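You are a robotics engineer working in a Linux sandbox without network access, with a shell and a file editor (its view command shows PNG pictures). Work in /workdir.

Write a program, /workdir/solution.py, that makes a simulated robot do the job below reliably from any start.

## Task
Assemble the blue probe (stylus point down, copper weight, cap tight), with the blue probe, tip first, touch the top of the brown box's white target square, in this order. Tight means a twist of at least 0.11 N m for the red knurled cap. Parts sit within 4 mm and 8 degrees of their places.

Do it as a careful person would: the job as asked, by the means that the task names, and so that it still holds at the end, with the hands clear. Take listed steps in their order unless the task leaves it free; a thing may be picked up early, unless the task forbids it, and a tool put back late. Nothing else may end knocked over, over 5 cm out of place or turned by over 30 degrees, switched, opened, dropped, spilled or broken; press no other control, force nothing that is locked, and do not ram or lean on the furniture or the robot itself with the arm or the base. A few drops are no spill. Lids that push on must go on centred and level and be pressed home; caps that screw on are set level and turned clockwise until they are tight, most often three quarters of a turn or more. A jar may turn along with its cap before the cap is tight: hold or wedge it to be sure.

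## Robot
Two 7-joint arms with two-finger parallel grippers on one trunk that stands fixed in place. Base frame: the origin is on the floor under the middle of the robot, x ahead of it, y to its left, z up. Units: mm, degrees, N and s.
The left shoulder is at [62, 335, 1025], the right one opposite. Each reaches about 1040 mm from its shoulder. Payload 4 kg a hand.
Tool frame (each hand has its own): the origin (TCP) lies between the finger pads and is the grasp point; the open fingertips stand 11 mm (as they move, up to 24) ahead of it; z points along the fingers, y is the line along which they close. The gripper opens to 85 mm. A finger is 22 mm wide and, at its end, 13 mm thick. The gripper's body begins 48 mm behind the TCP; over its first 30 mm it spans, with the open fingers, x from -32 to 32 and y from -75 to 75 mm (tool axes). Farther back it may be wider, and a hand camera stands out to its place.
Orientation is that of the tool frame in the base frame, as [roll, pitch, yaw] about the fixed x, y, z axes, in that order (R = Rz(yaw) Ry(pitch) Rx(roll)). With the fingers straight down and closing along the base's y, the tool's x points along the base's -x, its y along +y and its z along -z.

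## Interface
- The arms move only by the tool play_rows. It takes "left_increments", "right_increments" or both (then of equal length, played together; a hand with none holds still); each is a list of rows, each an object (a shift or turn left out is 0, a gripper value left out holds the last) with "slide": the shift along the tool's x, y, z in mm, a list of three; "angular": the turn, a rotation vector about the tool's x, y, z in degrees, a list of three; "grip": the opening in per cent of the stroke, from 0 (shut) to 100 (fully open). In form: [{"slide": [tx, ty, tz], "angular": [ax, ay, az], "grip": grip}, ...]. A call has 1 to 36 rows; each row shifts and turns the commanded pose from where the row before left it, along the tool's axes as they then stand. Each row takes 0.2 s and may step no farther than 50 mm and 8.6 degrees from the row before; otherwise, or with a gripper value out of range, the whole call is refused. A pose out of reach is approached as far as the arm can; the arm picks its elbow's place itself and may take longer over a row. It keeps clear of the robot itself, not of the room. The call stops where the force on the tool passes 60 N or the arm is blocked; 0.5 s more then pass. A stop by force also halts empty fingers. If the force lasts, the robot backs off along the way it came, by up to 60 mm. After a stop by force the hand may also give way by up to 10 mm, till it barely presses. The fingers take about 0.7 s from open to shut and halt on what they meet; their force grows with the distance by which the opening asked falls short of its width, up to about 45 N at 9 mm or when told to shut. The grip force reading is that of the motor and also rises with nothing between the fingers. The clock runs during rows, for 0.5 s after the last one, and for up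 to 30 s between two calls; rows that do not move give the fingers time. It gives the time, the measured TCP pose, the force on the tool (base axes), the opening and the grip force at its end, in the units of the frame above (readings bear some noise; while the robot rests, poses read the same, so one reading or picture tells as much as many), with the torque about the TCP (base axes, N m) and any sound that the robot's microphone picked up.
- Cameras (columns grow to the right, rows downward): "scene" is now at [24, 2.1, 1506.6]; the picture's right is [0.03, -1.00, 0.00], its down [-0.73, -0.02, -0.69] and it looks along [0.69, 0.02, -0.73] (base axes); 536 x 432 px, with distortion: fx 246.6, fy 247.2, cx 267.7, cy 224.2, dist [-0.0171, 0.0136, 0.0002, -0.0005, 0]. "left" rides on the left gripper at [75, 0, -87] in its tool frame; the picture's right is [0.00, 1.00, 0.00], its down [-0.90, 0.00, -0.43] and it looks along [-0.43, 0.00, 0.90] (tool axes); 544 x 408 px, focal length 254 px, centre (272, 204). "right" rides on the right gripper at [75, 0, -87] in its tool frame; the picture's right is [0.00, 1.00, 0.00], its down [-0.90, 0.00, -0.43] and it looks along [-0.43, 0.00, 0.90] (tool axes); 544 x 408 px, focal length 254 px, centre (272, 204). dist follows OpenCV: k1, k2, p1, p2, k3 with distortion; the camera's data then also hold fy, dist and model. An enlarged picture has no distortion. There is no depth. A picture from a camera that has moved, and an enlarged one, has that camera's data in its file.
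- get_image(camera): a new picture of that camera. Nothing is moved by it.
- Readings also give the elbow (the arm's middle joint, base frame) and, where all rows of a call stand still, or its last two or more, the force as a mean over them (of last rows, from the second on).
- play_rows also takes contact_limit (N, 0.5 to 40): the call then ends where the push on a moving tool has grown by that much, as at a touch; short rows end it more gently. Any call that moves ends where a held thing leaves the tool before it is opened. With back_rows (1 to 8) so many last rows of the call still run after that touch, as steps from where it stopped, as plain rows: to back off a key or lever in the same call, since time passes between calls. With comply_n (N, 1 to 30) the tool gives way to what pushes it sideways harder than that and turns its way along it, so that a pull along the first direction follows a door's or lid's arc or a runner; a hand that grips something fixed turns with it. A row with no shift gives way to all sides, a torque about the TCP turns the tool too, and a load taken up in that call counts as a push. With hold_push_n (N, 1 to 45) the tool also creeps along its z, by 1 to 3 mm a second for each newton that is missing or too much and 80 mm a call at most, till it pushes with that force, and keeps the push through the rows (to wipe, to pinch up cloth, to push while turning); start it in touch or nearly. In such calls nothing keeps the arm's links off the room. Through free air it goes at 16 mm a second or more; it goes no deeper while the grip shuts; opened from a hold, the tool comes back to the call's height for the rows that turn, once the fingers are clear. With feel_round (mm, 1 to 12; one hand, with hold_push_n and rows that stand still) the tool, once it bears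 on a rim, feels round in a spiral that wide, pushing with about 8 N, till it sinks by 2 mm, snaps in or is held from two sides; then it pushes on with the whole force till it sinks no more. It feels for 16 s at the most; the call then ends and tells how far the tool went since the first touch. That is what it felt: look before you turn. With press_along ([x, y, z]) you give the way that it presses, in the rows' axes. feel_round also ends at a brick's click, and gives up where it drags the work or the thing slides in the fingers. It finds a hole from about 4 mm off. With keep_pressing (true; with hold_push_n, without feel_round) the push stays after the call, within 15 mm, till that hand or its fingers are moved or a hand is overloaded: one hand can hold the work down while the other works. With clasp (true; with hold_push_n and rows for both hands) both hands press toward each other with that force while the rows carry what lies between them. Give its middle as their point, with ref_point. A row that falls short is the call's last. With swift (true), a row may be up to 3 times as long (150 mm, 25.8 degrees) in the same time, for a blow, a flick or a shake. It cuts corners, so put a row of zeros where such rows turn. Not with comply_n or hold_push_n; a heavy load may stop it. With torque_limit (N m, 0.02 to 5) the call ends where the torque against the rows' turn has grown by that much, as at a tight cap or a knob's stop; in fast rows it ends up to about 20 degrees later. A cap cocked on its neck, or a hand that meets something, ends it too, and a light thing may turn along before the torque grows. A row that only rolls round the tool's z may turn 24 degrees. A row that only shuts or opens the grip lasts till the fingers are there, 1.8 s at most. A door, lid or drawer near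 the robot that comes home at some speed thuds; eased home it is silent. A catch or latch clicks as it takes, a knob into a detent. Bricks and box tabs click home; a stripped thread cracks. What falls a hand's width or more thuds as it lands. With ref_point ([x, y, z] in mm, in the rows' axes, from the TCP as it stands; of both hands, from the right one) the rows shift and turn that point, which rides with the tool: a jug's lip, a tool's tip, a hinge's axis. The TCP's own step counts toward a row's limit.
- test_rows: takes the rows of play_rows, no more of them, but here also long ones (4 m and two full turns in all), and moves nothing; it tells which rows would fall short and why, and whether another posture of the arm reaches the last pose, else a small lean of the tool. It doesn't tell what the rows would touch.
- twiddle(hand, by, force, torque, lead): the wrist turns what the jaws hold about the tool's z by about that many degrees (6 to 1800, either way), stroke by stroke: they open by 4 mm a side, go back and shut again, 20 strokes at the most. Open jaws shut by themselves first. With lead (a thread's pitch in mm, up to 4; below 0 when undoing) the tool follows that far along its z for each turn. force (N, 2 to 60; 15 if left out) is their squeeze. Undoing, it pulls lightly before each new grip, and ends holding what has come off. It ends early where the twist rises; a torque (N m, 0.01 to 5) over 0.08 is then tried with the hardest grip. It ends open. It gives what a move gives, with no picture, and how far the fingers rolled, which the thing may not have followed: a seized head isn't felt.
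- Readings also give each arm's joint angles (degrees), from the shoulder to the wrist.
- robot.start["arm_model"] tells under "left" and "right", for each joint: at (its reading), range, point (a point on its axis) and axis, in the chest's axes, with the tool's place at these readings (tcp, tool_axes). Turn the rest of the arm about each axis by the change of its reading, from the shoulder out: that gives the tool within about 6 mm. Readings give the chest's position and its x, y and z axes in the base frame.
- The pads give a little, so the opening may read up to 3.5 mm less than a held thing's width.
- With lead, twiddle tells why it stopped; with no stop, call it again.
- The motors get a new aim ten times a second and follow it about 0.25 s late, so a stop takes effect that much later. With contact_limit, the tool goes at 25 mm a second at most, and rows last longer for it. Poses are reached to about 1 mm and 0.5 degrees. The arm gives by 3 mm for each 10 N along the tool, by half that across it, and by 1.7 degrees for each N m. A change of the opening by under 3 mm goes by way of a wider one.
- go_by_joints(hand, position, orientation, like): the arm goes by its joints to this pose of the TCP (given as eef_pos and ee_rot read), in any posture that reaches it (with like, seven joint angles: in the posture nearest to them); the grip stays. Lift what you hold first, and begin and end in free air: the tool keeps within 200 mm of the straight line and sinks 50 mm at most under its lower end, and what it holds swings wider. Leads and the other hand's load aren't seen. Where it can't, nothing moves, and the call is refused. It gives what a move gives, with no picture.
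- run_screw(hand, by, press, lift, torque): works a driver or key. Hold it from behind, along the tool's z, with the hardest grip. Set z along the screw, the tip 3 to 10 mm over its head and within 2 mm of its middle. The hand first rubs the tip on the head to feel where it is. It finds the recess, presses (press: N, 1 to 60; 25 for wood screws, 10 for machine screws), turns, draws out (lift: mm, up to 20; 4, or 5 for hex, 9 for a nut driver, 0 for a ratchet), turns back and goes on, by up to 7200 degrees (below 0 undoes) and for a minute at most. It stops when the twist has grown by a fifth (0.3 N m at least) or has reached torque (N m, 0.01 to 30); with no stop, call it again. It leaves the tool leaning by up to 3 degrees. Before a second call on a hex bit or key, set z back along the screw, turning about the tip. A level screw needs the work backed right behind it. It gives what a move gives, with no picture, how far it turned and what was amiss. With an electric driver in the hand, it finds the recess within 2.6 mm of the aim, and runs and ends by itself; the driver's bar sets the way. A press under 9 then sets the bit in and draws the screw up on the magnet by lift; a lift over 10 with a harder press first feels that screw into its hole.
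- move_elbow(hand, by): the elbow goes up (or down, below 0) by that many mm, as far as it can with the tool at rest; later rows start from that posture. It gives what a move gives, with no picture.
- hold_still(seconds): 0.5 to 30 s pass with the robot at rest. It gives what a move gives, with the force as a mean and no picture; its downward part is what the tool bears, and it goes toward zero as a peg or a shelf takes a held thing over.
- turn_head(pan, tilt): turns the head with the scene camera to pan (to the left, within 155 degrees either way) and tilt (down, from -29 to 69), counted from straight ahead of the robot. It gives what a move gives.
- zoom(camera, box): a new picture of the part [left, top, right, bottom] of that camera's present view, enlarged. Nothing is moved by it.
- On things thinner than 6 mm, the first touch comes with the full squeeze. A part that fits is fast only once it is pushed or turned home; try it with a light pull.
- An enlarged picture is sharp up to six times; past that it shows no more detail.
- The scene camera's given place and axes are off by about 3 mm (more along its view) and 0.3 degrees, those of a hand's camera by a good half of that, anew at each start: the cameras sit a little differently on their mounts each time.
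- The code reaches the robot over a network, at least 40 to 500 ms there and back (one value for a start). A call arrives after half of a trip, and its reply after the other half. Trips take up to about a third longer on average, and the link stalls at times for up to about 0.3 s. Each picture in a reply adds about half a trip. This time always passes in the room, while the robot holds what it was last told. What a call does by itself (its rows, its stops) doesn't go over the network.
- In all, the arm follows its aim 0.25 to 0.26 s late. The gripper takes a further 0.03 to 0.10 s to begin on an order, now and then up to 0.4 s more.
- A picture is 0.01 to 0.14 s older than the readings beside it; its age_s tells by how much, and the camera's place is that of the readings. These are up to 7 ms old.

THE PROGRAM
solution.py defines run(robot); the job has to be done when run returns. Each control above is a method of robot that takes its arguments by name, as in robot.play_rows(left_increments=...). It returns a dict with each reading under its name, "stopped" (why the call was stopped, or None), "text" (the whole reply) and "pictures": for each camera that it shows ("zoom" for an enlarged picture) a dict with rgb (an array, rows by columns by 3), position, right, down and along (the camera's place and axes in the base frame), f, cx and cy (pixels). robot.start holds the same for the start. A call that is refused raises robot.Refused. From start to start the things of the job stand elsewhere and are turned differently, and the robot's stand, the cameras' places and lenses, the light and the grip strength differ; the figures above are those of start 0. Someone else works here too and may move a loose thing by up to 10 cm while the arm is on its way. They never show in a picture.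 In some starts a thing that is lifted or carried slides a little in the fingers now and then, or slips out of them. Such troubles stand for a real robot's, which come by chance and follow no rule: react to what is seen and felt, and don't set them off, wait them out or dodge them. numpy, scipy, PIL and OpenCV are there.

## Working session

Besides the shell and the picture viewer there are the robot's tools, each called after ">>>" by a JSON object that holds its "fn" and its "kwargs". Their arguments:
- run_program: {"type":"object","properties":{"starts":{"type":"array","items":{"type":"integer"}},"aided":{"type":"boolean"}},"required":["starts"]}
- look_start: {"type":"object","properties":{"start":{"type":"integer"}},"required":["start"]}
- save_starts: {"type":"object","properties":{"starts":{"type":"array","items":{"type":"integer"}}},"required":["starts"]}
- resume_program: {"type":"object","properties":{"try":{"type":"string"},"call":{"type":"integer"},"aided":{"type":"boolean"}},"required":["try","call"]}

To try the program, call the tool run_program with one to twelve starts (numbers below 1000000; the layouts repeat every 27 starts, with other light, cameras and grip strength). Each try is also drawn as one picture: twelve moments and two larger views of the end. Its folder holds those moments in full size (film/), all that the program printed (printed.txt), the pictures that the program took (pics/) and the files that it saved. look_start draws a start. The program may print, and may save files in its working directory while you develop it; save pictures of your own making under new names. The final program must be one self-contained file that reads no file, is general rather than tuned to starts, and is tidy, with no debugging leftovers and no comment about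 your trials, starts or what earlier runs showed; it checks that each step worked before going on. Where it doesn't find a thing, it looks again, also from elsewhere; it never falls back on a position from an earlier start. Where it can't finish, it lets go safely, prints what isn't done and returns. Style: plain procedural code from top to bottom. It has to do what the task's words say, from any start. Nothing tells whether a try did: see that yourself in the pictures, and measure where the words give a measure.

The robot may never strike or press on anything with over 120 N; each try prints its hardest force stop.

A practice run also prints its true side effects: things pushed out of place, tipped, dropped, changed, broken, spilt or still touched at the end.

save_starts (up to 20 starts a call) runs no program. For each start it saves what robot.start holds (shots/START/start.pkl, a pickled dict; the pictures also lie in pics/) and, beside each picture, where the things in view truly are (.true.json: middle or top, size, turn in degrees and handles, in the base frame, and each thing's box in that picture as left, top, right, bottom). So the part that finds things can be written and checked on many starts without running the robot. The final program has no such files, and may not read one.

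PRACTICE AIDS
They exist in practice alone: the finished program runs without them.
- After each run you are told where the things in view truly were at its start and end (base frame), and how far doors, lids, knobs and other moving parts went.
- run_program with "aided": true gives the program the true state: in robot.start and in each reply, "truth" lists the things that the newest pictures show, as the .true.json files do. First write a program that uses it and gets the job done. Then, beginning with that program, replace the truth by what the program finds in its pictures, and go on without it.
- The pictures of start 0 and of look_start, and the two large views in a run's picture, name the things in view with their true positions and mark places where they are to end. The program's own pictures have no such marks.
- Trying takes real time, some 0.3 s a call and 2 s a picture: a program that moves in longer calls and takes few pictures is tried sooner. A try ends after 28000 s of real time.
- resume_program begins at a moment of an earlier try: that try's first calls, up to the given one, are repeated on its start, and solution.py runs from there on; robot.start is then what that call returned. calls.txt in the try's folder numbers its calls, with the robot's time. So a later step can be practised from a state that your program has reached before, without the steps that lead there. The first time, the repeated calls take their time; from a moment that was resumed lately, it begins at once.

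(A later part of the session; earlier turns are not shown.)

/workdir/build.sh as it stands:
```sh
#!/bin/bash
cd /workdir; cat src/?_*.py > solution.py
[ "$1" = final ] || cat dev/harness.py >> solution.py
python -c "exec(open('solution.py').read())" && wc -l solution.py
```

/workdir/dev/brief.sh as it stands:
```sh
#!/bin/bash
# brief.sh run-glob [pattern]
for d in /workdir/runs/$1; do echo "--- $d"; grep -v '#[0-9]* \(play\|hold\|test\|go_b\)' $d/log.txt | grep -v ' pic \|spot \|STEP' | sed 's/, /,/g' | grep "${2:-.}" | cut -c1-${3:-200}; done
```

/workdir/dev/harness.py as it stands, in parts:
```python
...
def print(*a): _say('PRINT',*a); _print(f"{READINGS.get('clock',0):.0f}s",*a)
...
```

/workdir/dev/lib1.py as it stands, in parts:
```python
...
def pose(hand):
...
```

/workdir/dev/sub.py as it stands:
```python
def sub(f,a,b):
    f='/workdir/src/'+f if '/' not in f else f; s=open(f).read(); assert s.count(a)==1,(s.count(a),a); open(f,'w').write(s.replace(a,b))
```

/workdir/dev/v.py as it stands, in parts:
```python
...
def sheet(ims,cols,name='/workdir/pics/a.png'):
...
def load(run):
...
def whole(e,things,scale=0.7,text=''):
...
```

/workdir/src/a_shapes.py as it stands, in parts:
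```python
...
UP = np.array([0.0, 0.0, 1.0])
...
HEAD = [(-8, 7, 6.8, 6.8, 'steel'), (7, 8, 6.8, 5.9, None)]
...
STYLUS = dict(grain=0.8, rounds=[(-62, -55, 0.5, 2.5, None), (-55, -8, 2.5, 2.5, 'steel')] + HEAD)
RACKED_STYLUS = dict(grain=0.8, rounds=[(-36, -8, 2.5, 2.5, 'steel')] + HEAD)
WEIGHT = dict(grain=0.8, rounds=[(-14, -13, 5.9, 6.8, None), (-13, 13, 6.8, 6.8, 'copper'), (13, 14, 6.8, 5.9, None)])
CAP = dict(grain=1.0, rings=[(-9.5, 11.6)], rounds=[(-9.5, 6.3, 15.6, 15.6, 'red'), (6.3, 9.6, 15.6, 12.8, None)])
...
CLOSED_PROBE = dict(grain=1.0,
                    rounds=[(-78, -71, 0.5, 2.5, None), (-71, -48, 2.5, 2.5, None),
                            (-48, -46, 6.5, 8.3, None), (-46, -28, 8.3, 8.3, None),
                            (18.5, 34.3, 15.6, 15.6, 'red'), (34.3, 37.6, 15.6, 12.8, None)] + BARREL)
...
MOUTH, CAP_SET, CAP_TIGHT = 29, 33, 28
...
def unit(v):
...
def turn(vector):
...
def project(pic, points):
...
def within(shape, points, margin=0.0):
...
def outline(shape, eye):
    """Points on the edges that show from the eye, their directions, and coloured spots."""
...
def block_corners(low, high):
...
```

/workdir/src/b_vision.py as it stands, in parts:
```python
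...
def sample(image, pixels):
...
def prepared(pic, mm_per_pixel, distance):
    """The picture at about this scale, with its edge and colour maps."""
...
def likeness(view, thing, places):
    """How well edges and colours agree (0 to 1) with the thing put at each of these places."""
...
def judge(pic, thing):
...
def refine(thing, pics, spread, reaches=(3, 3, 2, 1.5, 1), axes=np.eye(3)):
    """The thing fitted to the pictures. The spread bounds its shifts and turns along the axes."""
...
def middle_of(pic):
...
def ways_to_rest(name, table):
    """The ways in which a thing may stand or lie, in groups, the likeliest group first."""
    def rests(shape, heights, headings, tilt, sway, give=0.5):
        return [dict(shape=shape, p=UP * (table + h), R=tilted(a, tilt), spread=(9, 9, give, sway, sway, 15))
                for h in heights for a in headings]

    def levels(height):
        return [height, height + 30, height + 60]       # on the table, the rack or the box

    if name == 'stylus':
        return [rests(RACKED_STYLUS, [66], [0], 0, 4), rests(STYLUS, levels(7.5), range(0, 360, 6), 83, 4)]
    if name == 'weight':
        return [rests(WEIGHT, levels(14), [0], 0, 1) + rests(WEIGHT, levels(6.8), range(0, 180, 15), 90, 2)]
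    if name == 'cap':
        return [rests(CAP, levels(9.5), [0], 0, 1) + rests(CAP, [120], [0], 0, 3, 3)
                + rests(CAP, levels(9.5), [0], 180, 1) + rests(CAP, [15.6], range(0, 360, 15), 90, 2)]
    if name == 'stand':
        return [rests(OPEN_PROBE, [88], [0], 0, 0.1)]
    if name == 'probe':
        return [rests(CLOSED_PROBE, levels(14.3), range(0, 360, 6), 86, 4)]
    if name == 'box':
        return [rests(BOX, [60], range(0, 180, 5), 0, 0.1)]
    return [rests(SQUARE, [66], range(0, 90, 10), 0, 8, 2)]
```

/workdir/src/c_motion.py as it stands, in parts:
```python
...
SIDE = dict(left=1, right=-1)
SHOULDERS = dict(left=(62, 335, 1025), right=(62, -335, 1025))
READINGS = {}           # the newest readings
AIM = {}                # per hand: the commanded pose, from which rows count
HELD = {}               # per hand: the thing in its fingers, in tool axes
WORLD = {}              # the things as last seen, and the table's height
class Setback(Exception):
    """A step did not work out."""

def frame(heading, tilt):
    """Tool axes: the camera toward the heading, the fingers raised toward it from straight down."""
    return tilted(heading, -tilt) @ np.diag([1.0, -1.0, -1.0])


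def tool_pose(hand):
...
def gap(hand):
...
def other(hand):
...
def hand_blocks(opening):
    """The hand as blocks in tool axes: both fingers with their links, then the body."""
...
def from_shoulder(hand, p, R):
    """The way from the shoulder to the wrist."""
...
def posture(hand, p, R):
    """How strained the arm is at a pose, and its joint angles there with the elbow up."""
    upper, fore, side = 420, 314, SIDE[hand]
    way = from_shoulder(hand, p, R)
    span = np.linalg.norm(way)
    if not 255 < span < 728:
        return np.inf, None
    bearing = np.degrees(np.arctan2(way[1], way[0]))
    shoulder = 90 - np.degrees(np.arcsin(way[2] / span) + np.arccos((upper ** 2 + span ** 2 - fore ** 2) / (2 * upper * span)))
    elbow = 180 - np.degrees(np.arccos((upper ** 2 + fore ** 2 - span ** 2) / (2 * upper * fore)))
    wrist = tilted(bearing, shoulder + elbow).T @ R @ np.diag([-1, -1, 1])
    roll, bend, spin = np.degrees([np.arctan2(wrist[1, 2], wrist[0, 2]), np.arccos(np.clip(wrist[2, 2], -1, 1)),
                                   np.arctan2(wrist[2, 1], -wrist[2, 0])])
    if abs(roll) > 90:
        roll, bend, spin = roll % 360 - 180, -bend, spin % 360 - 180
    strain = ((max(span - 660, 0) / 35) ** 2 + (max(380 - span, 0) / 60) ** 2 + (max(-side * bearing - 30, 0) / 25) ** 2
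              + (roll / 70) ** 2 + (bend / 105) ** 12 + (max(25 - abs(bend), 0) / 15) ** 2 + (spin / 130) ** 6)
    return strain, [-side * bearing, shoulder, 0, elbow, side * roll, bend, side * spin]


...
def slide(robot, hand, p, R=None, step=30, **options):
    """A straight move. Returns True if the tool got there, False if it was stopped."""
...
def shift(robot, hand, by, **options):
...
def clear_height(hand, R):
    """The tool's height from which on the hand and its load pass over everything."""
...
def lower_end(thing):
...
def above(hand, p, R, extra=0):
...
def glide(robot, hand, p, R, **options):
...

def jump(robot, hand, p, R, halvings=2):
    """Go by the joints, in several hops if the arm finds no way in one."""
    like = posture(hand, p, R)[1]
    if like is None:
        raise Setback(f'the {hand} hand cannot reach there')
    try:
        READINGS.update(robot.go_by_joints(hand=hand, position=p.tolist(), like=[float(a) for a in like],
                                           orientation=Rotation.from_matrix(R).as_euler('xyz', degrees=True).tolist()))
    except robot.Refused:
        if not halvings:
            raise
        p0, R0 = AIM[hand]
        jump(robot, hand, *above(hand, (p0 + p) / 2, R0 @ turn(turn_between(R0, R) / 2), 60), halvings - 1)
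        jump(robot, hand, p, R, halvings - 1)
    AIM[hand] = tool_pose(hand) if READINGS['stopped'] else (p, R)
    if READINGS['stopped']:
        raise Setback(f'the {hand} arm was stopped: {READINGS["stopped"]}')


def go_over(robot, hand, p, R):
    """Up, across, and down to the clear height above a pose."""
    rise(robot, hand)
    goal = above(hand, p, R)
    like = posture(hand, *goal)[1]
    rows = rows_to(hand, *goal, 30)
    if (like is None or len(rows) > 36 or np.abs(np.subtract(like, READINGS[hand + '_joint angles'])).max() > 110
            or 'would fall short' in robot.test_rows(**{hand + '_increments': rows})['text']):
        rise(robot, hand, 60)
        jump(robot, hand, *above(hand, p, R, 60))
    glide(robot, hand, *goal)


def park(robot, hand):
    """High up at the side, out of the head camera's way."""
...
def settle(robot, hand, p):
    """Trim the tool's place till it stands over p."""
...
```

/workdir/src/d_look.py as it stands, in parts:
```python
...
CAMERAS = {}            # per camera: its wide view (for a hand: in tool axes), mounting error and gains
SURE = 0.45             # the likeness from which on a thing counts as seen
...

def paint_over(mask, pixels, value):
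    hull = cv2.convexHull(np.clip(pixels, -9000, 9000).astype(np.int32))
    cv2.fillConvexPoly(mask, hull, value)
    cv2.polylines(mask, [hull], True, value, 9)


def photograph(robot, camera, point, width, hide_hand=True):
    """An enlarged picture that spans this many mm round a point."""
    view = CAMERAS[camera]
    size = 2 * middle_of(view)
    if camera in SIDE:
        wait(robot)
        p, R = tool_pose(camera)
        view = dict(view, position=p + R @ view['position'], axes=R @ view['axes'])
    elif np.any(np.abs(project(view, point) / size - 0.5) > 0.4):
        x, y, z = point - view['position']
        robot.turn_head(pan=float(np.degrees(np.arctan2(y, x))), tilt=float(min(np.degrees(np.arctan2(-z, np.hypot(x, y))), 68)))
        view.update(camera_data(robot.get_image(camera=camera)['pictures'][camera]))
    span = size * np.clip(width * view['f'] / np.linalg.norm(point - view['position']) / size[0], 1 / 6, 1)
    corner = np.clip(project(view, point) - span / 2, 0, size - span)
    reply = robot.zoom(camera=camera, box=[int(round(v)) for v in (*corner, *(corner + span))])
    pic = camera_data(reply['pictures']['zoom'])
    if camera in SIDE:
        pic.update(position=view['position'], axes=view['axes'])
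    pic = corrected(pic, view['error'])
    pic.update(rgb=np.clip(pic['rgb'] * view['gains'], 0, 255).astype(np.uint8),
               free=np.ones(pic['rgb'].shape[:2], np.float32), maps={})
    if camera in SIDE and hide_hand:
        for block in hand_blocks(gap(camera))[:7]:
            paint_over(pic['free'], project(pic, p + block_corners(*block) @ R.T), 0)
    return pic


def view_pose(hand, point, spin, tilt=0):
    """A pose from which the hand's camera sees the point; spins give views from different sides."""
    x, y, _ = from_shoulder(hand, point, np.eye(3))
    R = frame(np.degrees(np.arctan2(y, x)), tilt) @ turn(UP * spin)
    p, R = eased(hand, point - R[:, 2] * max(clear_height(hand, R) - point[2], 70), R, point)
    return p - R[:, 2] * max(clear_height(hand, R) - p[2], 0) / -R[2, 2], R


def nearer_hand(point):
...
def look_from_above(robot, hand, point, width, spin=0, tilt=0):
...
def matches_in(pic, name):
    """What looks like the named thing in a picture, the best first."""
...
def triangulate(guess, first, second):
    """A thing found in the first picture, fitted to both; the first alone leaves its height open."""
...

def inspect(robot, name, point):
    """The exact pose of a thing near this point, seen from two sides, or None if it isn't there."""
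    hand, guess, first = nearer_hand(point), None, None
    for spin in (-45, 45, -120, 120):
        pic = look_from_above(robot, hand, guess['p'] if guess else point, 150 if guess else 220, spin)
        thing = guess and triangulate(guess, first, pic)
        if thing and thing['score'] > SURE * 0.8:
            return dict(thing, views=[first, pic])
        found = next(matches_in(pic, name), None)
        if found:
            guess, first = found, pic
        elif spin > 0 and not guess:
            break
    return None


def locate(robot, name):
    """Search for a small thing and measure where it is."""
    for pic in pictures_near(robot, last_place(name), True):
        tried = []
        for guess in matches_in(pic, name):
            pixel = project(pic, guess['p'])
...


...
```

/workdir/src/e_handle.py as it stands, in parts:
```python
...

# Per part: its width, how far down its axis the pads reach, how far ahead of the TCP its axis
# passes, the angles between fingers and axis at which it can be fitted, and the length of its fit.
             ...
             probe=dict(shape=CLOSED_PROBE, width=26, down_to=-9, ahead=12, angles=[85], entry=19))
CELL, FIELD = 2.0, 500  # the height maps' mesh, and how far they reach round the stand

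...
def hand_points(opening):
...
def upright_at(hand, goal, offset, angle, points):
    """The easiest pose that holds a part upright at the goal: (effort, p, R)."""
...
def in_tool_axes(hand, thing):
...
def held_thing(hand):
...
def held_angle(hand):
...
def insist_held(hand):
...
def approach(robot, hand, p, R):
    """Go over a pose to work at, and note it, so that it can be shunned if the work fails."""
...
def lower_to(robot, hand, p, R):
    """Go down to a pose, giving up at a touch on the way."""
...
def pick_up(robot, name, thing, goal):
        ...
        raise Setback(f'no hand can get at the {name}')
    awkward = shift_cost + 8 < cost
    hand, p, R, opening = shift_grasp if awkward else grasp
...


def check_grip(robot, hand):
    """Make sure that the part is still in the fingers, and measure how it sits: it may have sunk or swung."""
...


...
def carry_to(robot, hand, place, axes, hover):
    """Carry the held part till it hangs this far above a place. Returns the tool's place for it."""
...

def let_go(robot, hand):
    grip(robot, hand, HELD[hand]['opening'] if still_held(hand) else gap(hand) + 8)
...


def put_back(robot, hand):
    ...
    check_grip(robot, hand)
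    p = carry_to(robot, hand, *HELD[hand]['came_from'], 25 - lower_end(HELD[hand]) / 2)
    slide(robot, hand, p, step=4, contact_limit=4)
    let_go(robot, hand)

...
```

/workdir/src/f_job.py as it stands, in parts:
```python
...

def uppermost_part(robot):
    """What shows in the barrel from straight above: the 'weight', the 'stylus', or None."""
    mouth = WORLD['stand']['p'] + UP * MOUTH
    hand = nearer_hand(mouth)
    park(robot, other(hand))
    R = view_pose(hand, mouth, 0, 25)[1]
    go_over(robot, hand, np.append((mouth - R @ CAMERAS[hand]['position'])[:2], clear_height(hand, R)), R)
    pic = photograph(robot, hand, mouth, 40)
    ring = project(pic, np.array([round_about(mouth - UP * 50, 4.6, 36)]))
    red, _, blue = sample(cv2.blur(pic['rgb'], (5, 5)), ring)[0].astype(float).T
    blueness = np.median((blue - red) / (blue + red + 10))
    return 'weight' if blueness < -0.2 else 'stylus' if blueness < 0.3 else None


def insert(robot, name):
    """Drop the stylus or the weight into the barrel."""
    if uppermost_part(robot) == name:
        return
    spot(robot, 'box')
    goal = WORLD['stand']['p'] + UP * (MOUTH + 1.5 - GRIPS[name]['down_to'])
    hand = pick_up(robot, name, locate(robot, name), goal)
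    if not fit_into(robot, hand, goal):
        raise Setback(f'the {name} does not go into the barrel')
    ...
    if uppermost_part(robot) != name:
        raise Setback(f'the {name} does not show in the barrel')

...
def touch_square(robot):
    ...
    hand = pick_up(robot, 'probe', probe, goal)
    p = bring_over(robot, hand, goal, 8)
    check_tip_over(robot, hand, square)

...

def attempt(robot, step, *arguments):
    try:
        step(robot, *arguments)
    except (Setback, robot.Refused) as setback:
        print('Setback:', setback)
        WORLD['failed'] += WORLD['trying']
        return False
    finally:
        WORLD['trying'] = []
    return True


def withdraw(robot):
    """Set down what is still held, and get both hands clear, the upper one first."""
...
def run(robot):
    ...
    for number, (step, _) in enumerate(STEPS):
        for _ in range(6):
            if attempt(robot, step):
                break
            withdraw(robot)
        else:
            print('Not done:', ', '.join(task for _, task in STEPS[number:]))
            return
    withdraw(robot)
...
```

View /workdir/pics/a.png

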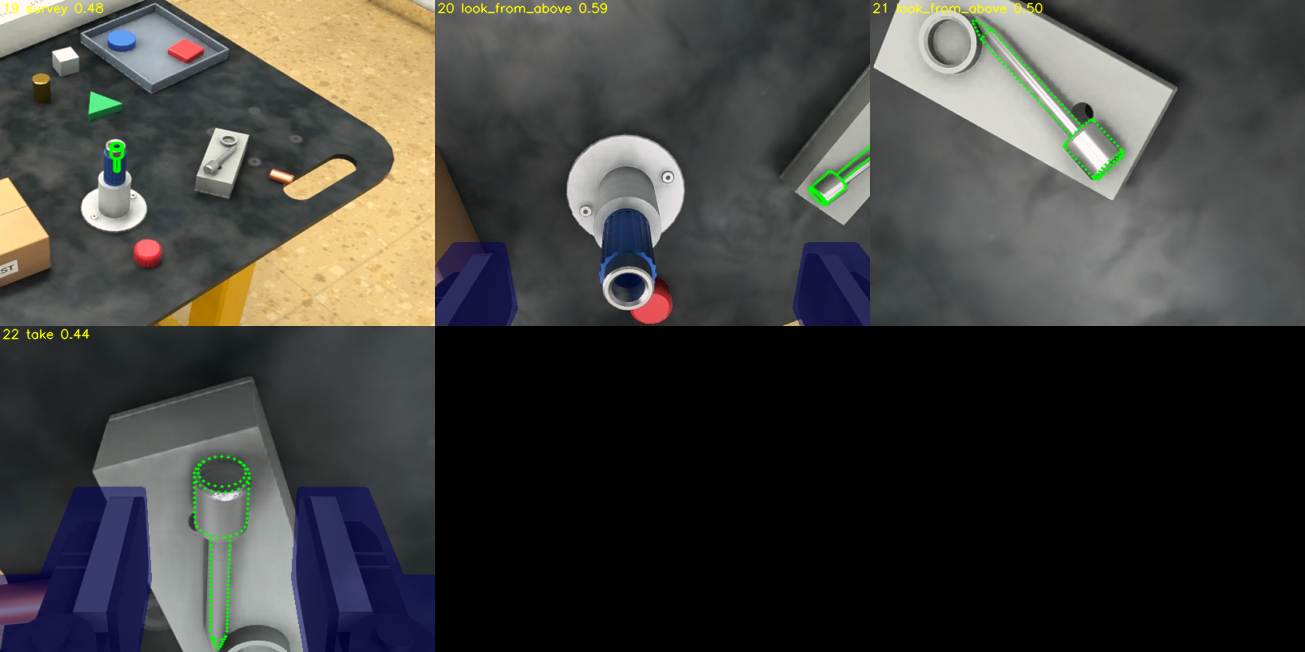

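```bash
cd /workdir && cp -r src /tmp/src_v2 && cat > /tmp/e1.py <<'EOF'
exec(open('/workdir/dev/sub.py').read())
# --- jump
s=open('/workdir/src/c_motion.py').read()
a=s.index('def jump('); b=s.index('def go_over(')
s=s[:a]+'''def facing(hand, point, tilt=0):
    """Tool axes with the camera on the side away from the shoulder."""
    x, y, _ = point - SHOULDERS[hand]
    return frame(np.degrees(np.arctan2(y, x)), tilt)


def hop(robot, hand, p, R):
    like = posture(hand, p, R)[1]
    if like is None:
        raise Setback(f'the {hand} hand cannot reach there')
    orientation = Rotation.from_matrix(R).as_euler('xyz', degrees=True)
    READINGS.update(robot.go_by_joints(hand=hand, position=p.tolist(), orientation=orientation.tolist(), like=like))
    AIM[hand] = tool_pose(hand) if READINGS['stopped'] else (p, R)
    if READINGS['stopped']:
        raise Setback(f'the {hand} arm was stopped: {READINGS["stopped"]}')


def jump(robot, hand, p, R):
    """Go by the joints; if the arm finds no direct way, with the fingers straight down in between."""
    try:
        hop(robot, hand, p, R)
    except robot.Refused:
        middle = (AIM[hand][0] + p) / 2
        hop(robot, hand, *above(hand, middle, facing(hand, middle), 60))
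        hop(robot, hand, p, R)


'''+s[b:]
open('/workdir/src/c_motion.py','w').write(s)
sub('c_motion.py',"return strain, [-side * bearing, shoulder, 0, elbow, side * roll, bend, side * spin]",
 "return strain, [float(a) for a in (-side * bearing, shoulder, 0, elbow, side * roll, bend, side * spin)]")
sub('d_look.py',"""    x, y, _ = from_shoulder(hand, point, np.eye(3))
    R = frame(np.degrees(np.arctan2(y, x)), tilt) @ turn(UP * spin)
""","""    R = facing(hand, point, tilt) @ turn(UP * spin)
""")
# --- inspect
s=open('/workdir/src/d_look.py').read()
a=s.index('def inspect('); b=s.index('def locate(')
s=s[:a]+'''def inspect(robot, name, point):
    """The exact pose of a thing near this point, seen from two sides, or None if it isn't there."""
    guess, first = None, None
    for spin in (-45, 45, -45, 120, -120):
        pic = look_from_above(robot, nearer_hand(point), point, 150 if first else 220, spin)
        thing = first and triangulate(guess, first, pic)
        if thing and thing['score'] > SURE * 0.8:
            return dict(thing, views=[first, pic])
        found = next(matches_in(pic, name), None)
        if found:
            central = np.all(np.abs(project(pic, found['p']) / middle_of(pic) - 1) < 0.6)
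            guess, point, first = found, found['p'], pic if central else None
        elif spin > 0 and not guess:
            break
    return None


'''+s[b:]
s=s.replace('''def paint_over(mask, pixels, value):''','''def paint_over(mask, pixels, value):''')
s=s.replace('''    if camera in SIDE and hide_hand:
        for block in hand_blocks(gap(camera))[:7]:
            paint_over(pic['free'], project(pic, p + block_corners(*block) @ R.T), 0)
    return pic
''','''    if camera in SIDE and hide_hand:
        blot_out(pic, camera, np.inf)
    return pic
''')
s=s.replace('''def photograph(''','''def blot_out(pic, hand, distance):
    """Mark as hidden what lies behind those parts of a hand that are nearer than this."""
    p, R = tool_pose(hand)
    for block in hand_blocks(gap(hand))[:7]:
        corners = p + block_corners(*block) @ R.T
        if np.linalg.norm(corners.mean(axis=0) - pic['position']) < distance:
            paint_over(pic['free'], project(pic, corners), 0)


def photograph(''')
open('/workdir/src/d_look.py','w').write(s)

# --- check_grip etc
s=open('/workdir/src/e_handle.py').read()
a=s.index('def check_grip('); b=s.index('def let_go(')
s=s[:a]+'''def side_view_pose(hand):
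    """The best pose from which the free hand can see the part in this one: (effort, p, R)."""
    looker, thing, (p, R) = other(hand), held_thing(hand), tool_pose(hand)
    own_sight = unit(thing['p'] - p - R @ CAMERAS[hand]['position'])
    holder, points = dict(blocks=[(*block, None) for block in hand_blocks(gap(hand))]), hand_points(85)
    options = []
    for axes in (frame(heading, tilt) for heading in range(0, 360, 10) for tilt in (45, 60, 75)):
        q, Q = above(looker, thing['p'] - axes @ (CAMERAS[looker]['position'] + UP * 260), axes)
        eye = q + Q @ CAMERAS[looker]['position']
        edges = thing['p'] + outline(thing['shape'], (eye - thing['p']) @ thing['R'])[0] @ thing['R'].T
        sights = edges[:, None] + (eye - edges)[:, None] * np.linspace(0.01, 0.7, 30)[:, None]
        hidden = within(holder, (sights - p) @ R).any(axis=1).mean()
        crowded = within(holder, (q + points @ Q.T - p) @ R, 40).any()
        alike = (own_sight @ unit(thing['p'] - eye)) ** 2
        options.append((posture(looker, q, Q)[0] + 10 * hidden + 6 * alike + 100 * crowded, q, Q))
    return min(options, key=lambda option: option[0])


def fit_in_fingers(thing, pics, across):
    """A held part fitted to the pictures; it may have slid along the pads and swung between them."""
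    plane = np.column_stack([np.cross(across, thing['R'][:, 2]), across, thing['R'][:, 2]])
    shifts = np.array([[x, 0, z] for x in range(-10, 11) for z in range(-14, 15)]) @ plane.T
    views = [prepared(pic, thing['shape']['grain'], np.linalg.norm(thing['p'] - pic['position'])) for pic in pics]
    guesses = []
    for swing in range(-30, 31, 2):
        swung = dict(thing, R=turn(across * swing) @ thing['R'])
        merit = np.mean([likeness(view, swung, thing['p'] + shifts) for view in views], axis=0)
        merit -= 0.01 * np.sqrt(np.sum(shifts ** 2, axis=1) + (swing / 2) ** 2)
        guesses.append(dict(swung, p=thing['p'] + shifts[merit.argmax()], merit=merit.max()))
    best = max(guesses, key=lambda guess: guess['merit'])
    return refine(best, pics, (0.8, 0.5, 0.8, 1, 2, 0.5), (2, 2, 1.5, 1, 1), axes=plane)


def check_grip(robot, hand):
    """Make sure that the part is still in the fingers, and measure with both cameras how it sits."""
    looker, thing, pics = other(hand), held_thing(hand), []
    middle = thing['p'] + thing['R'][:, 2] * lower_end(thing) / 4
    width = 50 - 1.3 * lower_end(thing)
    cost, p, R = side_view_pose(hand)
    if cost < 100 and attempt(robot, go_over, looker, p, R):
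        pics.append(photograph(robot, looker, middle, width, hide_hand=False))
        blot_out(pics[0], hand, np.linalg.norm(thing['p'] - pics[0]['position']))
    pics.append(photograph(robot, hand, middle, width, hide_hand=False))
    park(robot, looker)
    insist_held(hand)
    fit = fit_in_fingers(held_thing(hand), pics, tool_pose(hand)[1][:, 1])
    if max(judge(pic, fit) for pic in pics) > SURE * 0.7:
        HELD[hand] = in_tool_axes(hand, fit)


def pose_for(hand, place, axes):
    """The tool's pose that brings the held part to this place, with these axes."""
    R = axes @ HELD[hand]['R'].T
    return place - R @ HELD[hand]['p'], R


def upright_pose(hand, goal):
    """The tool's pose that holds the part upright at the goal, from the side that suits the arm best."""
    R = upright_at(hand, goal, HELD[hand]['p'], held_angle(hand), hand_points(HELD[hand]['opening']))[2]
    return pose_for(hand, goal, R @ turn([0, 180 - held_angle(hand), 0]))


def hover(robot, hand, p, R):
    """Carry the held part till it hangs clear above a pose."""
    approach(robot, hand, p, R)
    glide(robot, hand, p + UP * (15 - lower_end(HELD[hand])), R, step=10)
    insist_held(hand)


def bring_over(robot, hand, goal):
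    """Carry the held part upright over the goal. Returns the tool's place for the goal."""
    approach(robot, hand, *upright_pose(hand, goal))
    check_grip(robot, hand)
    p, R = upright_pose(hand, goal)
    hover(robot, hand, p, R)
    return p


def goes_in(robot, hand, place):
    """Lower the held part once, down to the tool's place or till it bears on a rim."""
    name = HELD[hand]['name']
    entry, force = GRIPS[name]['entry'], GRIPS[name]['force']
    slide(robot, hand, place + UP * (entry + 3), step=5, contact_limit=4)
    insist_held(hand)
    if tool_pose(hand)[0][2] > place[2] + entry + 9:
        raise Setback(f'the {name} was stopped above its place')
    settle(robot, hand, place)
    shift(robot, hand, UP * (place[2] - 2 - AIM[hand][0][2]), step=1.5, contact_limit=force)
    insist_held(hand)
    return tool_pose(hand)[0][2] < place[2] + min(entry / 2, 4)


def fit_into(robot, hand, goal):
    """Bring the held part to the goal; where it bears on a rim, measure anew and try round about.
    Returns False, with the part on the rim above the goal, if it goes in nowhere."""
    for radius, count in ((0, 1), (1.7, 6), (3, 8)):
        p = bring_over(robot, hand, goal)
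        if any(goes_in(robot, hand, place) for place in [p] + round_about(p, radius, count)):
            return True
    return goes_in(robot, hand, p)


'''+s[b:]
open('/workdir/src/e_handle.py','w').write(s)
sub('e_handle.py',"""    p = carry_to(robot, hand, *HELD[hand]['came_from'], 25 - lower_end(HELD[hand]) / 2)
""","""    p, R = pose_for(hand, *HELD[hand]['came_from'])
    hover(robot, hand, p, R)
""")
s=open('/workdir/src/e_handle.py').read()
a=s.index('# Per part'); b=s.index('CELL, FIELD')
s=s[:a]+'''# Per part: its width, how far down its axis the pads reach, how far ahead of the TCP its axis passes,
# the angles between fingers and axis at which it can be fitted, and the length and force of its fit.
GRIPS = dict(stylus=dict(shape=STYLUS, width=14, down_to=-3, ahead=17.5, angles=range(20, 101, 10), entry=11, force=4),
             weight=dict(shape=WEIGHT, width=14, down_to=-2, ahead=17.5, angles=range(20, 101, 10), entry=11, force=4),
             cap=dict(shape=CAP, width=31, down_to=-5, ahead=12, angles=range(0, 101, 10), entry=6.5, force=4),
             probe=dict(shape=CLOSED_PROBE, width=26, down_to=-9, ahead=12, angles=[85], entry=19, force=12))
'''+s[b:]
s=s.replace("awkward = shift_cost + 8 < cost","awkward = shift_cost + 4 < cost")
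open('/workdir/src/e_handle.py','w').write(s)

# --- attempt moves to motion; job
s=open('/workdir/src/f_job.py').read()
a=s.index('def attempt('); b=s.index('def withdraw(')
s=s[:a]+s[b:]
s=s.replace('''        for _ in range(6):
            if attempt(robot, step):
                break
            withdraw(robot)
''','''        for _ in range(6):
            WORLD['trying'] = []
            if attempt(robot, step):
                break
            WORLD['failed'] += WORLD['trying']
            withdraw(robot)
''')
s=s.replace('''    p = bring_over(robot, hand, goal, 8)
''','''    p = bring_over(robot, hand, goal)
    lower_to(robot, hand, p + UP * 8, AIM[hand][1])
''')
a=s.index('def uppermost_part('); b=s.index('def insert(')
s=s[:a]+'''def uppermost_part(robot):
    """What has sunk into the barrel, seen from straight above: the 'weight', the 'stylus', or None."""
    mouth = WORLD['stand']['p'] + UP * MOUTH
    hand = nearer_hand(mouth)
    park(robot, other(hand))
    R = view_pose(hand, mouth, 0, 25)[1]
    go_over(robot, hand, np.append((mouth - R @ CAMERAS[hand]['position'])[:2], clear_height(hand, R)), R)
    pic = photograph(robot, hand, mouth, 40)
    rgb = cv2.blur(pic['rgb'], (5, 5))

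    def colours(depth, radii):
        return sample(rgb, project(pic, np.array([round_about(mouth - UP * depth, r, 36) for r in radii]))).astype(float)

    # A dark gap runs all round a part that has sunk in; one that is stuck in the mouth covers it.
    darkest = colours(0, np.arange(5.4, 8.3, 0.2)).max(axis=2).min(axis=0)
    stuck = np.percentile(darkest, 92) > 0.6 * np.median(colours(0, [9.8]))
    red, _, blue = colours(50, [4.6])[0].T
    blueness = np.median((blue - red) / (blue + red + 10))
    return None if stuck or blueness > 0.3 else 'weight' if blueness < -0.2 else 'stylus'


'''+s[b:]
s=s.replace("raise Setback(f'the {name} does not show in the barrel')","raise Setback(f'the {name} has not sunk into the barrel')")
open('/workdir/src/f_job.py','w').write(s)
sub('c_motion.py','''def frame(heading''','''def attempt(robot, step, *arguments):
    try:
        step(robot, *arguments)
    except (Setback, robot.Refused) as setback:
        print('Setback:', setback)
        return False
    return True


def frame(heading''')
sub('b_vision.py',"""        return [rests(RACKED_STYLUS, [66], [0], 0, 4), rests(STYLUS, levels(7.5), range(0, 360, 6), 83, 4)]""",
"""        return [rests(RACKED_STYLUS, [66], [0], 0, 4) + rests(STYLUS_HEAD, [126], [0], 0, 6, 1),
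                rests(STYLUS, levels(7.5), range(0, 360, 6), 83, 4)]""")
sub('b_vision.py',"rests(WEIGHT, levels(14), [0], 0, 1) + rests","rests(WEIGHT, levels(14) + [131], [0], 0, 1) + rests")
sub('a_shapes.py',"WEIGHT = dict(","STYLUS_HEAD = dict(grain=0.8, rounds=HEAD)\nWEIGHT = dict(")
EOF
python /tmp/e1.py && ./build.sh && cat > dev/t21.py <<'EOF'
exec(open('/workdir/dev/v.py').read())
def round_about(point, radius, count): return [point + turn(UP * 360 * i / count) @ [radius, 0, 0] for i in range(count)]
for run in sorted(glob.glob('/workdir/runs/'+sys.argv[1])):
    out=[]
    for pic in load(os.path.basename(run)):
        if pic['by'][0]!='uppermost_part': continue
        mouth=pic['point']; rgb=cv2.blur(pic['rgb'],(5,5))
        def colours(depth, radii):
            return sample(rgb, project(pic, np.array([round_about(mouth - UP * depth, r, 36) for r in radii]))).astype(float)
        darkest = colours(0, np.arange(5.4, 8.3, 0.2)).max(axis=2).min(axis=0)
        red, _, blue = colours(50, [4.6])[0].T
        out.append(f"{np.percentile(darkest, 92)/np.median(colours(0, [9.8])):.2f}/{np.median((blue - red) / (blue + red + 10)):+.2f}")
    print(os.path.basename(run),*out)
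EOF
python dev/t21.py '018_*'
```

```text
1426 solution.py
018_start10 0.23/+0.73 0.26/+0.73 1.30/-0.01 1.30/-0.01 1.30/-0.01 1.22/-0.01 1.52/-0.01 1.54/-0.01 1.57/-0.01
018_start12 0.26/+0.78 0.21/+0.02 0.20/+0.01 0.17/+0.01 0.19/+0.01 0.23/+0.03 0.23/+0.02 0.27/-0.43
018_start13 0.28/+0.68 0.20/+0.02 0.18/+0.02 0.22/-0.29
018_start2 0.31/+0.79 0.34/+0.14 0.34/+0.13 0.33/-0.44
018_start23 0.20/+0.59 0.15/+0.01 0.16/+0.01 0.26/-0.42
018_start5 0.24/+0.74 0.21/+0.04 0.20/+0.05 0.24/-0.43
```

```bash
cd /workdir && python - <<'EOF'
exec(open('/workdir/dev/sub.py').read())
sub('f_job.py',"blueness > 0.3 else 'weight' if blueness < -0.2","blueness > 0.36 else 'weight' if blueness < -0.14")
EOF
./build.sh
```

```text
1426 solution.py
```

>>> {"fn": "run_program", "kwargs": {"starts": [10,23,14,15], "aided": true}}

```text
start 10: the program ran to its end; ended at 989 s after 493 calls; force stops 0; side effects: none; picture: runs/020_start10/film.png
truly, at the start (base frame, mm): steel stylus middle [716.0, -51.0, 839.0], turned -12.0 degrees; copper weight middle [733.0, -132.0, 807.0], turned -21.0 degrees; red knurled cap middle [578.0, 23.0, 809.0], turned 72.0 degrees; blue probe middle [651.0, 71.0, 879.0], turned -45.0 degrees; white target square middle [521.0, 257.0, 866.0], turned 130.0 degrees; green target square middle [506.0, 244.0, 862.0], turned -63.0 degrees; blue target square middle [568.0, 242.0, 862.0], turned -55.0 degrees; brown test box middle [548.0, 222.0, 830.0], turned -54.0 degrees; grey stylus rack middle [742.0, -56.0, 818.0], turned -12.0 degrees
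truly, at the end (base frame, mm): steel stylus middle [651.0, 71.0, 845.0], turned 4.0 degrees; red knurled cap middle [651.0, 71.0, 916.0], turned 82.0 degrees; blue probe middle [651.0, 71.0, 879.0], turned -67.0 degrees; white target square middle [521.0, 256.0, 866.0], turned 130.0 degrees
truly, parts that move: blue camera button slides from 0 (shut) to 4 (open) mm: -0 at the start, -0 to -0 on the way, -0 at the end
176s Setback: the stylus has not sunk into the barrel
306s Setback: it found no way there; nothing moved
377s Setback: the weight is no longer where it was
432s Setback: the right hand was stopped on its way down
478s Setback: the right hand was stopped on its way down
989s Done: the probe is assembled, has touched the white square and stands in its holder.
493 calls 88 pics real 1054s cpu 47s

start 23: the program ran to its end; ended at 700 s after 327 calls; force stops 0; side effects: none; picture: runs/020_start23/film.png
truly, at the start (base frame, mm): steel stylus middle [604.0, -44.0, 839.0], turned -119.0 degrees; copper weight middle [546.0, -193.0, 807.0], turned 157.0 degrees; red knurled cap middle [493.0, -97.0, 809.0], turned -70.0 degrees; blue probe middle [560.0, 40.0, 879.0], turned -90.0 degrees; white target square middle [520.0, 121.0, 862.0], turned 64.0 degrees; green target square middle [475.0, 200.0, 862.0], turned -76.0 degrees; blue target square middle [535.0, 184.0, 862.0], turned -68.0 degrees; brown test box middle [512.0, 170.0, 830.0], turned -67.0 degrees; grey stylus rack middle [591.0, -68.0, 818.0], turned -119.0 degrees
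truly, at the end (base frame, mm): copper weight middle [560.0, 40.0, 894.0], turned 165.0 degrees; red knurled cap middle [560.0, 40.0, 916.0], turned -42.0 degrees; blue probe middle [560.0, 40.0, 879.0], turned -104.0 degrees; white target square middle [520.0, 121.0, 862.0], turned 64.0 degrees
truly, parts that move: blue camera button slides from 0 (shut) to 4 (open) mm: -0 at the start, -0 to -0 on the way, -0 at the end; green start button slides from 0 (shut) to 4 (open) mm: -0 at the start, -0 to -0 on the way, -0 at the end; black stop button slides from 0 (shut) to 4 (open) mm: -0 at the start, -0 to -0 on the way, -0 at the end
700s Done: the probe is assembled, has touched the white square and stands in its holder.
327 calls 54 pics real 801s cpu 32s

start 14: the program ran to its end; ended at 705 s after 308 calls; force stops 0; side effects: none; picture: runs/020_start14/film.png
truly, at the start (base frame, mm): steel stylus middle [696.0, -2.0, 839.0], turned -136.0 degrees; copper weight middle [682.0, -37.0, 844.0], turned -44.0 degrees; red knurled cap middle [566.0, -4.0, 809.0], turned -126.0 degrees; blue probe middle [636.0, 57.0, 879.0], turned -135.0 degrees; white target square middle [682.0, 161.0, 862.0], turned -124.0 degrees; green target square middle [734.0, 219.0, 862.0], turned -139.0 degrees; blue target square middle [746.0, 158.0, 862.0], turned -132.0 degrees; brown test box middle [723.0, 173.0, 830.0], turned -131.0 degrees
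truly, at the end (base frame, mm): red knurled cap middle [637.0, 57.0, 916.0], turned -148.0 degrees; blue probe middle [637.0, 57.0, 879.0], turned -152.0 degrees; white target square middle [682.0, 161.0, 862.0], turned -124.0 degrees
truly, parts that move: blue camera button slides from 0 (shut) to 4 (open) mm: -0 at the start, -0 to -0 on the way, -0 at the end; green start button slides from 0 (shut) to 4 (open) mm: -0 at the start, -0 to -0 on the way, -0 at the end
704s Done: the probe is assembled, has touched the white square and stands in its holder.
308 calls 52 pics real 801s cpu 28s

start 15: the program ran to its end; ended at 639 s after 297 calls; force stops 0; side effects: none; picture: runs/020_start15/film.png
truly, at the start (base frame, mm): steel stylus middle [472.0, 121.0, 839.0], turned -123.0 degrees; copper weight middle [443.0, 76.0, 844.0], turned -123.0 degrees; red knurled cap middle [556.0, -67.0, 809.0], turned -133.0 degrees; blue probe middle [566.0, 57.0, 879.0], turned -135.0 degrees; white target square middle [686.0, 109.0, 862.0], turned 163.0 degrees; grey stylus rack middle [457.0, 98.0, 818.0], turned -123.0 degrees
truly, at the end (base frame, mm): steel stylus middle [565.0, 56.0, 845.0], turned -100.0 degrees; copper weight middle [566.0, 57.0, 894.0], turned -71.0 degrees; red knurled cap middle [565.0, 56.0, 916.0], turned -84.0 degrees; blue probe middle [565.0, 56.0, 879.0], turned -136.0 degrees; white target square middle [686.0, 109.0, 862.0], turned 163.0 degrees
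truly, parts that move: blue camera button slides from 0 (shut) to 4 (open) mm: -0 at the start, -0 to -0 on the way, -0 at the end
639s Done: the probe is assembled, has touched the white square and stands in its holder.
297 calls 52 pics real 757s cpu 30s
```

```bash
cd /workdir && dev/brief.sh '020_start10' '.' 190 | head -48; dev/brief.sh '020_start[12][345]' 'grip\|lifted\|REF\|---' 170
```

```text
--- /workdir/runs/020_start10
  60.3 calib stand p[650.6,70.5,888.5] tilt 0.0 score 0.87 ERR[-0.4,-0.5,0.5] truetilt 0 {'scene': [0.82,-5.04,4.03,0.0,0.0,0.0],'right': [-0.88,-0.61,0.09,-0.02,0.01,-0.0],'left': [0.22,1.6
  73.7 uppermost None
 111.1 inspect [632.0,69.0,927.0] stylus p[648.3,70.9,896.9] tilt 2.7 score 0.36 ERR[-67.0,120.9,30.9] truetilt 2
 111.1 plan_grasp 73.1 left [643.7,83.5,915.6] z [0.26,-0.72,-0.64] x [0.22,-0.6,0.77] 32
 133.0 lifted [-6.3,0.0,21.6] 47.3 true_inhand[20.3,-21.3,180.1]
 158.6 grip [-6.3,0.0,21.6] 47.3 true_inhand[-41.0,-84.9,200.7] stylus p[650.4,70.6,1012.4] tilt 0.3 score 0.00 ERR[-65.5,121.5,146.4] truetilt 2
 176.1 uppermost None
 176.1 PRINT Setback: the stylus has not sunk into the barrel
 187.9 uppermost None
 205.7 inspect [714.0,-50.0,866.0] stylus p[714.8,-50.9,866.5] tilt 0.9 score 0.69 ERR[-0.8,0.2,0.5] truetilt 2
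 205.7 plan_grasp 0.0 left [709.6,-47.9,888.0] z [0.3,-0.17,-0.94] x [0.81,-0.47,0.34] 32
 228.7 lifted [-2.2,0.0,22.7] 19.5 true_inhand[-1.9,0.2,23.5]
 249.5 grip [-2.4,-0.1,22.8] 19.2 true_inhand[-2.0,-0.1,23.4] stylus p[650.2,70.2,1012.4] tilt 0.5 score 0.47 ERR[-0.6,0.1,0.4] truetilt 1
 264.6 uppermost stylus
 265.9 uppermost stylus
 283.6 inspect [732.0,-130.0,807.0] weight p[733.1,-131.8,807.3] tilt 89.3 score 0.66 ERR[0.1,0.2,0.3] truetilt 90
 283.6 plan_grasp 2.9 right [728.6,-143.4,825.9] z [0.07,0.17,-0.98] x [-0.36,-0.92,-0.19] 32
 283.6 plan_shift 0.1 right [734.2,-129.0,826.4] z [0.12,0.32,-0.94] x [0.34,0.88,0.34] 32.0
 303.0 lifted [-8.8,0.0,19.3] 80.1 true_inhand[-8.6,0.4,20.2]
 305.8 #173 REFUSED go_by_joints it found no way there; nothing moved
 305.8 #174 REFUSED go_by_joints it found no way there; nothing moved
 305.8 PRINT Setback: it found no way there; nothing moved
 318.8 grip [-8.9,0.1,19.8] 80.6 true_inhand[-8.6,0.4,20.0] weight p[736.3,-128.9,1017.3] tilt 96.3 score 0.78 ERR[0.3,0.1,0.3] truetilt 85
 344.3 uppermost stylus
 363.9 inspect [700.0,-123.0,837.0] weight p[731.0,-130.9,807.3] tilt 89.9 score 0.69 ERR[-0.0,0.1,0.3] truetilt 90
 363.9 plan_grasp 2.6 right [726.6,-142.3,826.0] z [0.06,0.16,-0.98] x [-0.35,-0.92,-0.18] 32
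 363.9 plan_shift 0.1 right [726.2,-143.3,826.0] z [0.06,0.16,-0.98] x [0.35,0.92,0.17] 32.0
 376.9 PRINT Setback: the weight is no longer where it was
 392.2 uppermost stylus
 418.7 inspect [634.0,-56.0,837.0] weight p[661.8,-58.9,807.3] tilt 90.4 score 0.75 ERR[-0.2,0.1,0.3] truetilt 90
 418.7 plan_grasp 0.4 right [669.9,-54.8,825.1] z [-0.01,-0.0,-1.0] x [0.89,0.46,-0.01] 32
 418.7 plan_shift 0.0 right [649.9,-65.0,826.1] z [0.15,0.08,-0.98] x [0.88,0.45,0.17] 32.0
 432.3 PRINT Setback: the right hand was stopped on its way down
 444.2 uppermost stylus
 463.1 inspect [634.0,-56.0,837.0] weight p[661.0,-59.0,802.5] tilt 90.1 score 0.60 ERR[-1.0,0.0,-4.5] truetilt 90
 463.1 plan_grasp 57.9 left [646.8,-64.2,821.5] z [0.32,0.12,-0.94] x [-0.88,-0.32,-0.34] 32
 463.1 plan_shift 42.8 right [654.5,-61.3,821.5] z [0.32,0.12,-0.94] x [0.88,0.32,0.34] 32.0
 477.7 PRINT Setback: the right hand was stopped on its way down
 491.0 uppermost stylus
 511.9 inspect [634.0,-56.0,837.0] weight p[662.0,-58.8,807.3] tilt 90.2 score 0.73 ERR[-0.0,0.2,0.3] truetilt 90
 511.9 plan_grasp 3.3 left [651.2,-64.4,826.1] z [0.15,0.08,-0.99] x [-0.88,-0.45,-0.17] 32
 511.9 plan_shift 0.0 right [635.8,-72.2,823.6] z [0.68,0.35,-0.64] x [0.57,0.29,0.77] 32.0
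 540.9 lifted [-8.8,0.0,20.2] 80.1 true_inhand[-8.9,0.2,21.0]
 544.5 #302 REFUSED go_by_joints it found no way there; nothing moved
 576.2 grip [-9.5,-0.0,20.1] 83.4 true_inhand[-9.4,0.1,19.4] weight p[651.5,70.6,977.8] tilt 3.4 score 0.77 ERR[0.5,-0.4,-0.2] truetilt 176
 597.4 uppermost weight
 616.7 inspect [579.0,23.0,810.0] cap p[578.4,23.3,810.0] tilt 0.4 score 0.94 ERR[0.4,0.3,1.0] truetilt 0
--- /workdir/runs/020_start14
 123.4 lifted [-1.7,0.0,22.9] 21.1 true_inhand[-2.5,1.1,23.8]
 145.9 grip [-1.7,0.1,23.0] 20.9 true_inhand[-1.6,-0.1,23.7] stylus p[636.5,56.1,1012.7] tilt 0.5 score 0.45 ERR[-0.4,-0.1,0.7] truetilt 1
 225.3 lifted [-1.5,0.0,21.8] 20.2 true_inhand[-2.2,0.1,22.6]
 249.9 grip [-1.7,-0.2,22.0] 20.0 true_inhand[-2.5,-0.1,22.6] weight p[635.5,56.3,962.9] tilt 0.2 score 0.65 ERR[0.5,0.3,0.9] truetilt 0
 316.2 lifted [-0.8,0.0,16.9] 10.0 true_inhand[-0.4,0.2,17.3]
 338.2 grip [0.2,0.0,12.5] 11.0 true_inhand[-0.2,-0.0,13.0] cap p[636.2,55.8,963.5] tilt 1.1 score 0.52 ERR[0.2,-0.2,0.5] truetilt 2
 600.4 lifted [-1.3,-0.0,12.2] 85.0 true_inhand[-1.8,-0.0,12.8]
 621.4 grip [-1.5,-0.0,12.6] 85.2 true_inhand[-2.0,-0.3,13.1] probe p[680.7,161.5,1025.6] tilt 0.2 score 0.70 ERR[-0.3,-0.5,0.6] truetilt 0
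 657.4 grip [-1.5,-0.1,12.6] 85.4 true_inhand[-1.7,-0.5,12.9] probe p[636.0,56.5,1027.2] tilt 0.4 score 0.68 ERR[0.0,-0.5,0.2] truetilt 0
--- /workdir/runs/020_start15
 112.5 lifted [-1.2,0.0,22.2] 19.6 true_inhand[-0.7,0.8,22.9]
 135.5 grip [-1.1,0.1,22.3] 20.1 true_inhand[-1.1,1.0,23.0] stylus p[564.5,57.0,1010.6] tilt 0.6 score 0.51 ERR[0.2,0.9,0.6] truetilt 1
 188.5 lifted [-1.9,0.0,23.1] 20.2 true_inhand[-1.4,-0.0,23.4]
 211.0 grip [-2.0,0.1,23.3] 20.0 true_inhand[-2.1,-0.5,23.7] weight p[564.8,55.5,961.5] tilt 0.3 score 0.63 ERR[-0.2,-0.5,0.5] truetilt 0
 263.1 lifted [-1.2,0.0,18.5] 10.3 true_inhand[-1.6,-0.3,19.1]
 287.0 grip [-2.0,0.1,19.2] 10.3 true_inhand[-1.5,0.8,18.8] cap p[566.3,57.7,958.6] tilt 0.2 score 0.66 ERR[-0.7,-0.3,-0.4] truetilt 1
 542.5 lifted [-3.0,-0.0,12.8] 84.9 true_inhand[-2.9,0.4,12.7]
 560.1 grip [-3.2,0.1,12.8] 85.1 true_inhand[-3.3,-0.1,13.0] probe p[685.1,108.7,1027.1] tilt 0.2 score 0.64 ERR[0.1,-0.3,0.1] truetilt 0
 593.9 grip [-3.1,0.3,12.7] 85.1 true_inhand[-3.4,0.0,12.4] probe p[566.4,58.2,1027.3] tilt 0.2 score 0.61 ERR[0.4,0.1,0.3] truetilt 0
--- /workdir/runs/020_start23
 118.8 lifted [-1.6,-0.0,22.1] 20.1 true_inhand[-0.9,0.5,22.9]
 135.8 grip [-2.0,-0.0,22.0] 25.2 true_inhand[0.6,0.1,23.2] stylus p[559.6,41.3,1012.2] tilt 5.1 score 0.00 ERR[-2.8,0.6,0.3] truetilt 1
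 171.8 grip [-1.7,-0.0,22.0] 20.1 true_inhand[-1.6,0.1,21.9] stylus p[560.9,41.4,1011.8] tilt 5.3 score 0.51 ERR[0.0,0.1,-0.1] truetilt 6
 226.8 lifted [-8.5,0.0,18.0] 90.4 true_inhand[-7.8,-0.3,17.7]
 229.6 #135 REFUSED go_by_joints it found no way there; nothing moved
 259.0 grip [-8.5,-0.0,17.8] 90.2 true_inhand[-8.6,0.5,17.9] weight p[560.5,40.2,997.1] tilt 0.3 score 0.52 ERR[-0.5,0.2,0.1] truetilt 180
 323.7 lifted [-1.8,0.0,19.2] 10.6 true_inhand[-1.6,-0.1,18.8]
 346.8 grip [-2.4,-0.2,19.1] 11.8 true_inhand[-1.3,-0.1,19.2] cap p[562.6,38.1,959.9] tilt 1.3 score 0.63 ERR[-0.4,-0.9,-0.1] truetilt 0
 604.9 lifted [-3.1,-0.0,12.6] 84.9 true_inhand[-2.6,0.0,12.7]
 623.8 grip [-3.2,0.1,13.0] 85.0 true_inhand[-2.8,-0.3,13.0] probe p[522.3,121.7,1028.5] tilt 0.1 score 0.68 ERR[0.3,-0.3,-0.5] truetilt 0
 656.1 grip [-3.3,-0.0,12.7] 85.1 true_inhand[-3.5,-0.3,12.8] probe p[560.2,40.8,1028.3] tilt 0.2 score 0.60 ERR[0.3,-0.2,0.3] truetilt 0
```

```bash
cd /workdir && cat > dev/t22.py <<'EOF'
exec(open('/workdir/dev/v.py').read())
# check_grip sheets: run [max]
ims=[]
for run in sys.argv[1].split(','):
    L=[e for e in load(run) if e['by'][0]=='check_grip']
    sel=[int(x) for x in sys.argv[2:]] or range(len(L))
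    for i in sel:
        e=L[i]; ims.append(whole(e,e['fits'][-1:],0.6,f"{run[4:]} {e['id']} {e['camera']} {judge(e,e['fits'][-1]):.2f}"))
sheet(ims,4)
EOF
python dev/t22.py 020_start10 0 1 2 3 4 5 6 7 8 9 10 11
```

```text
(no output)
```

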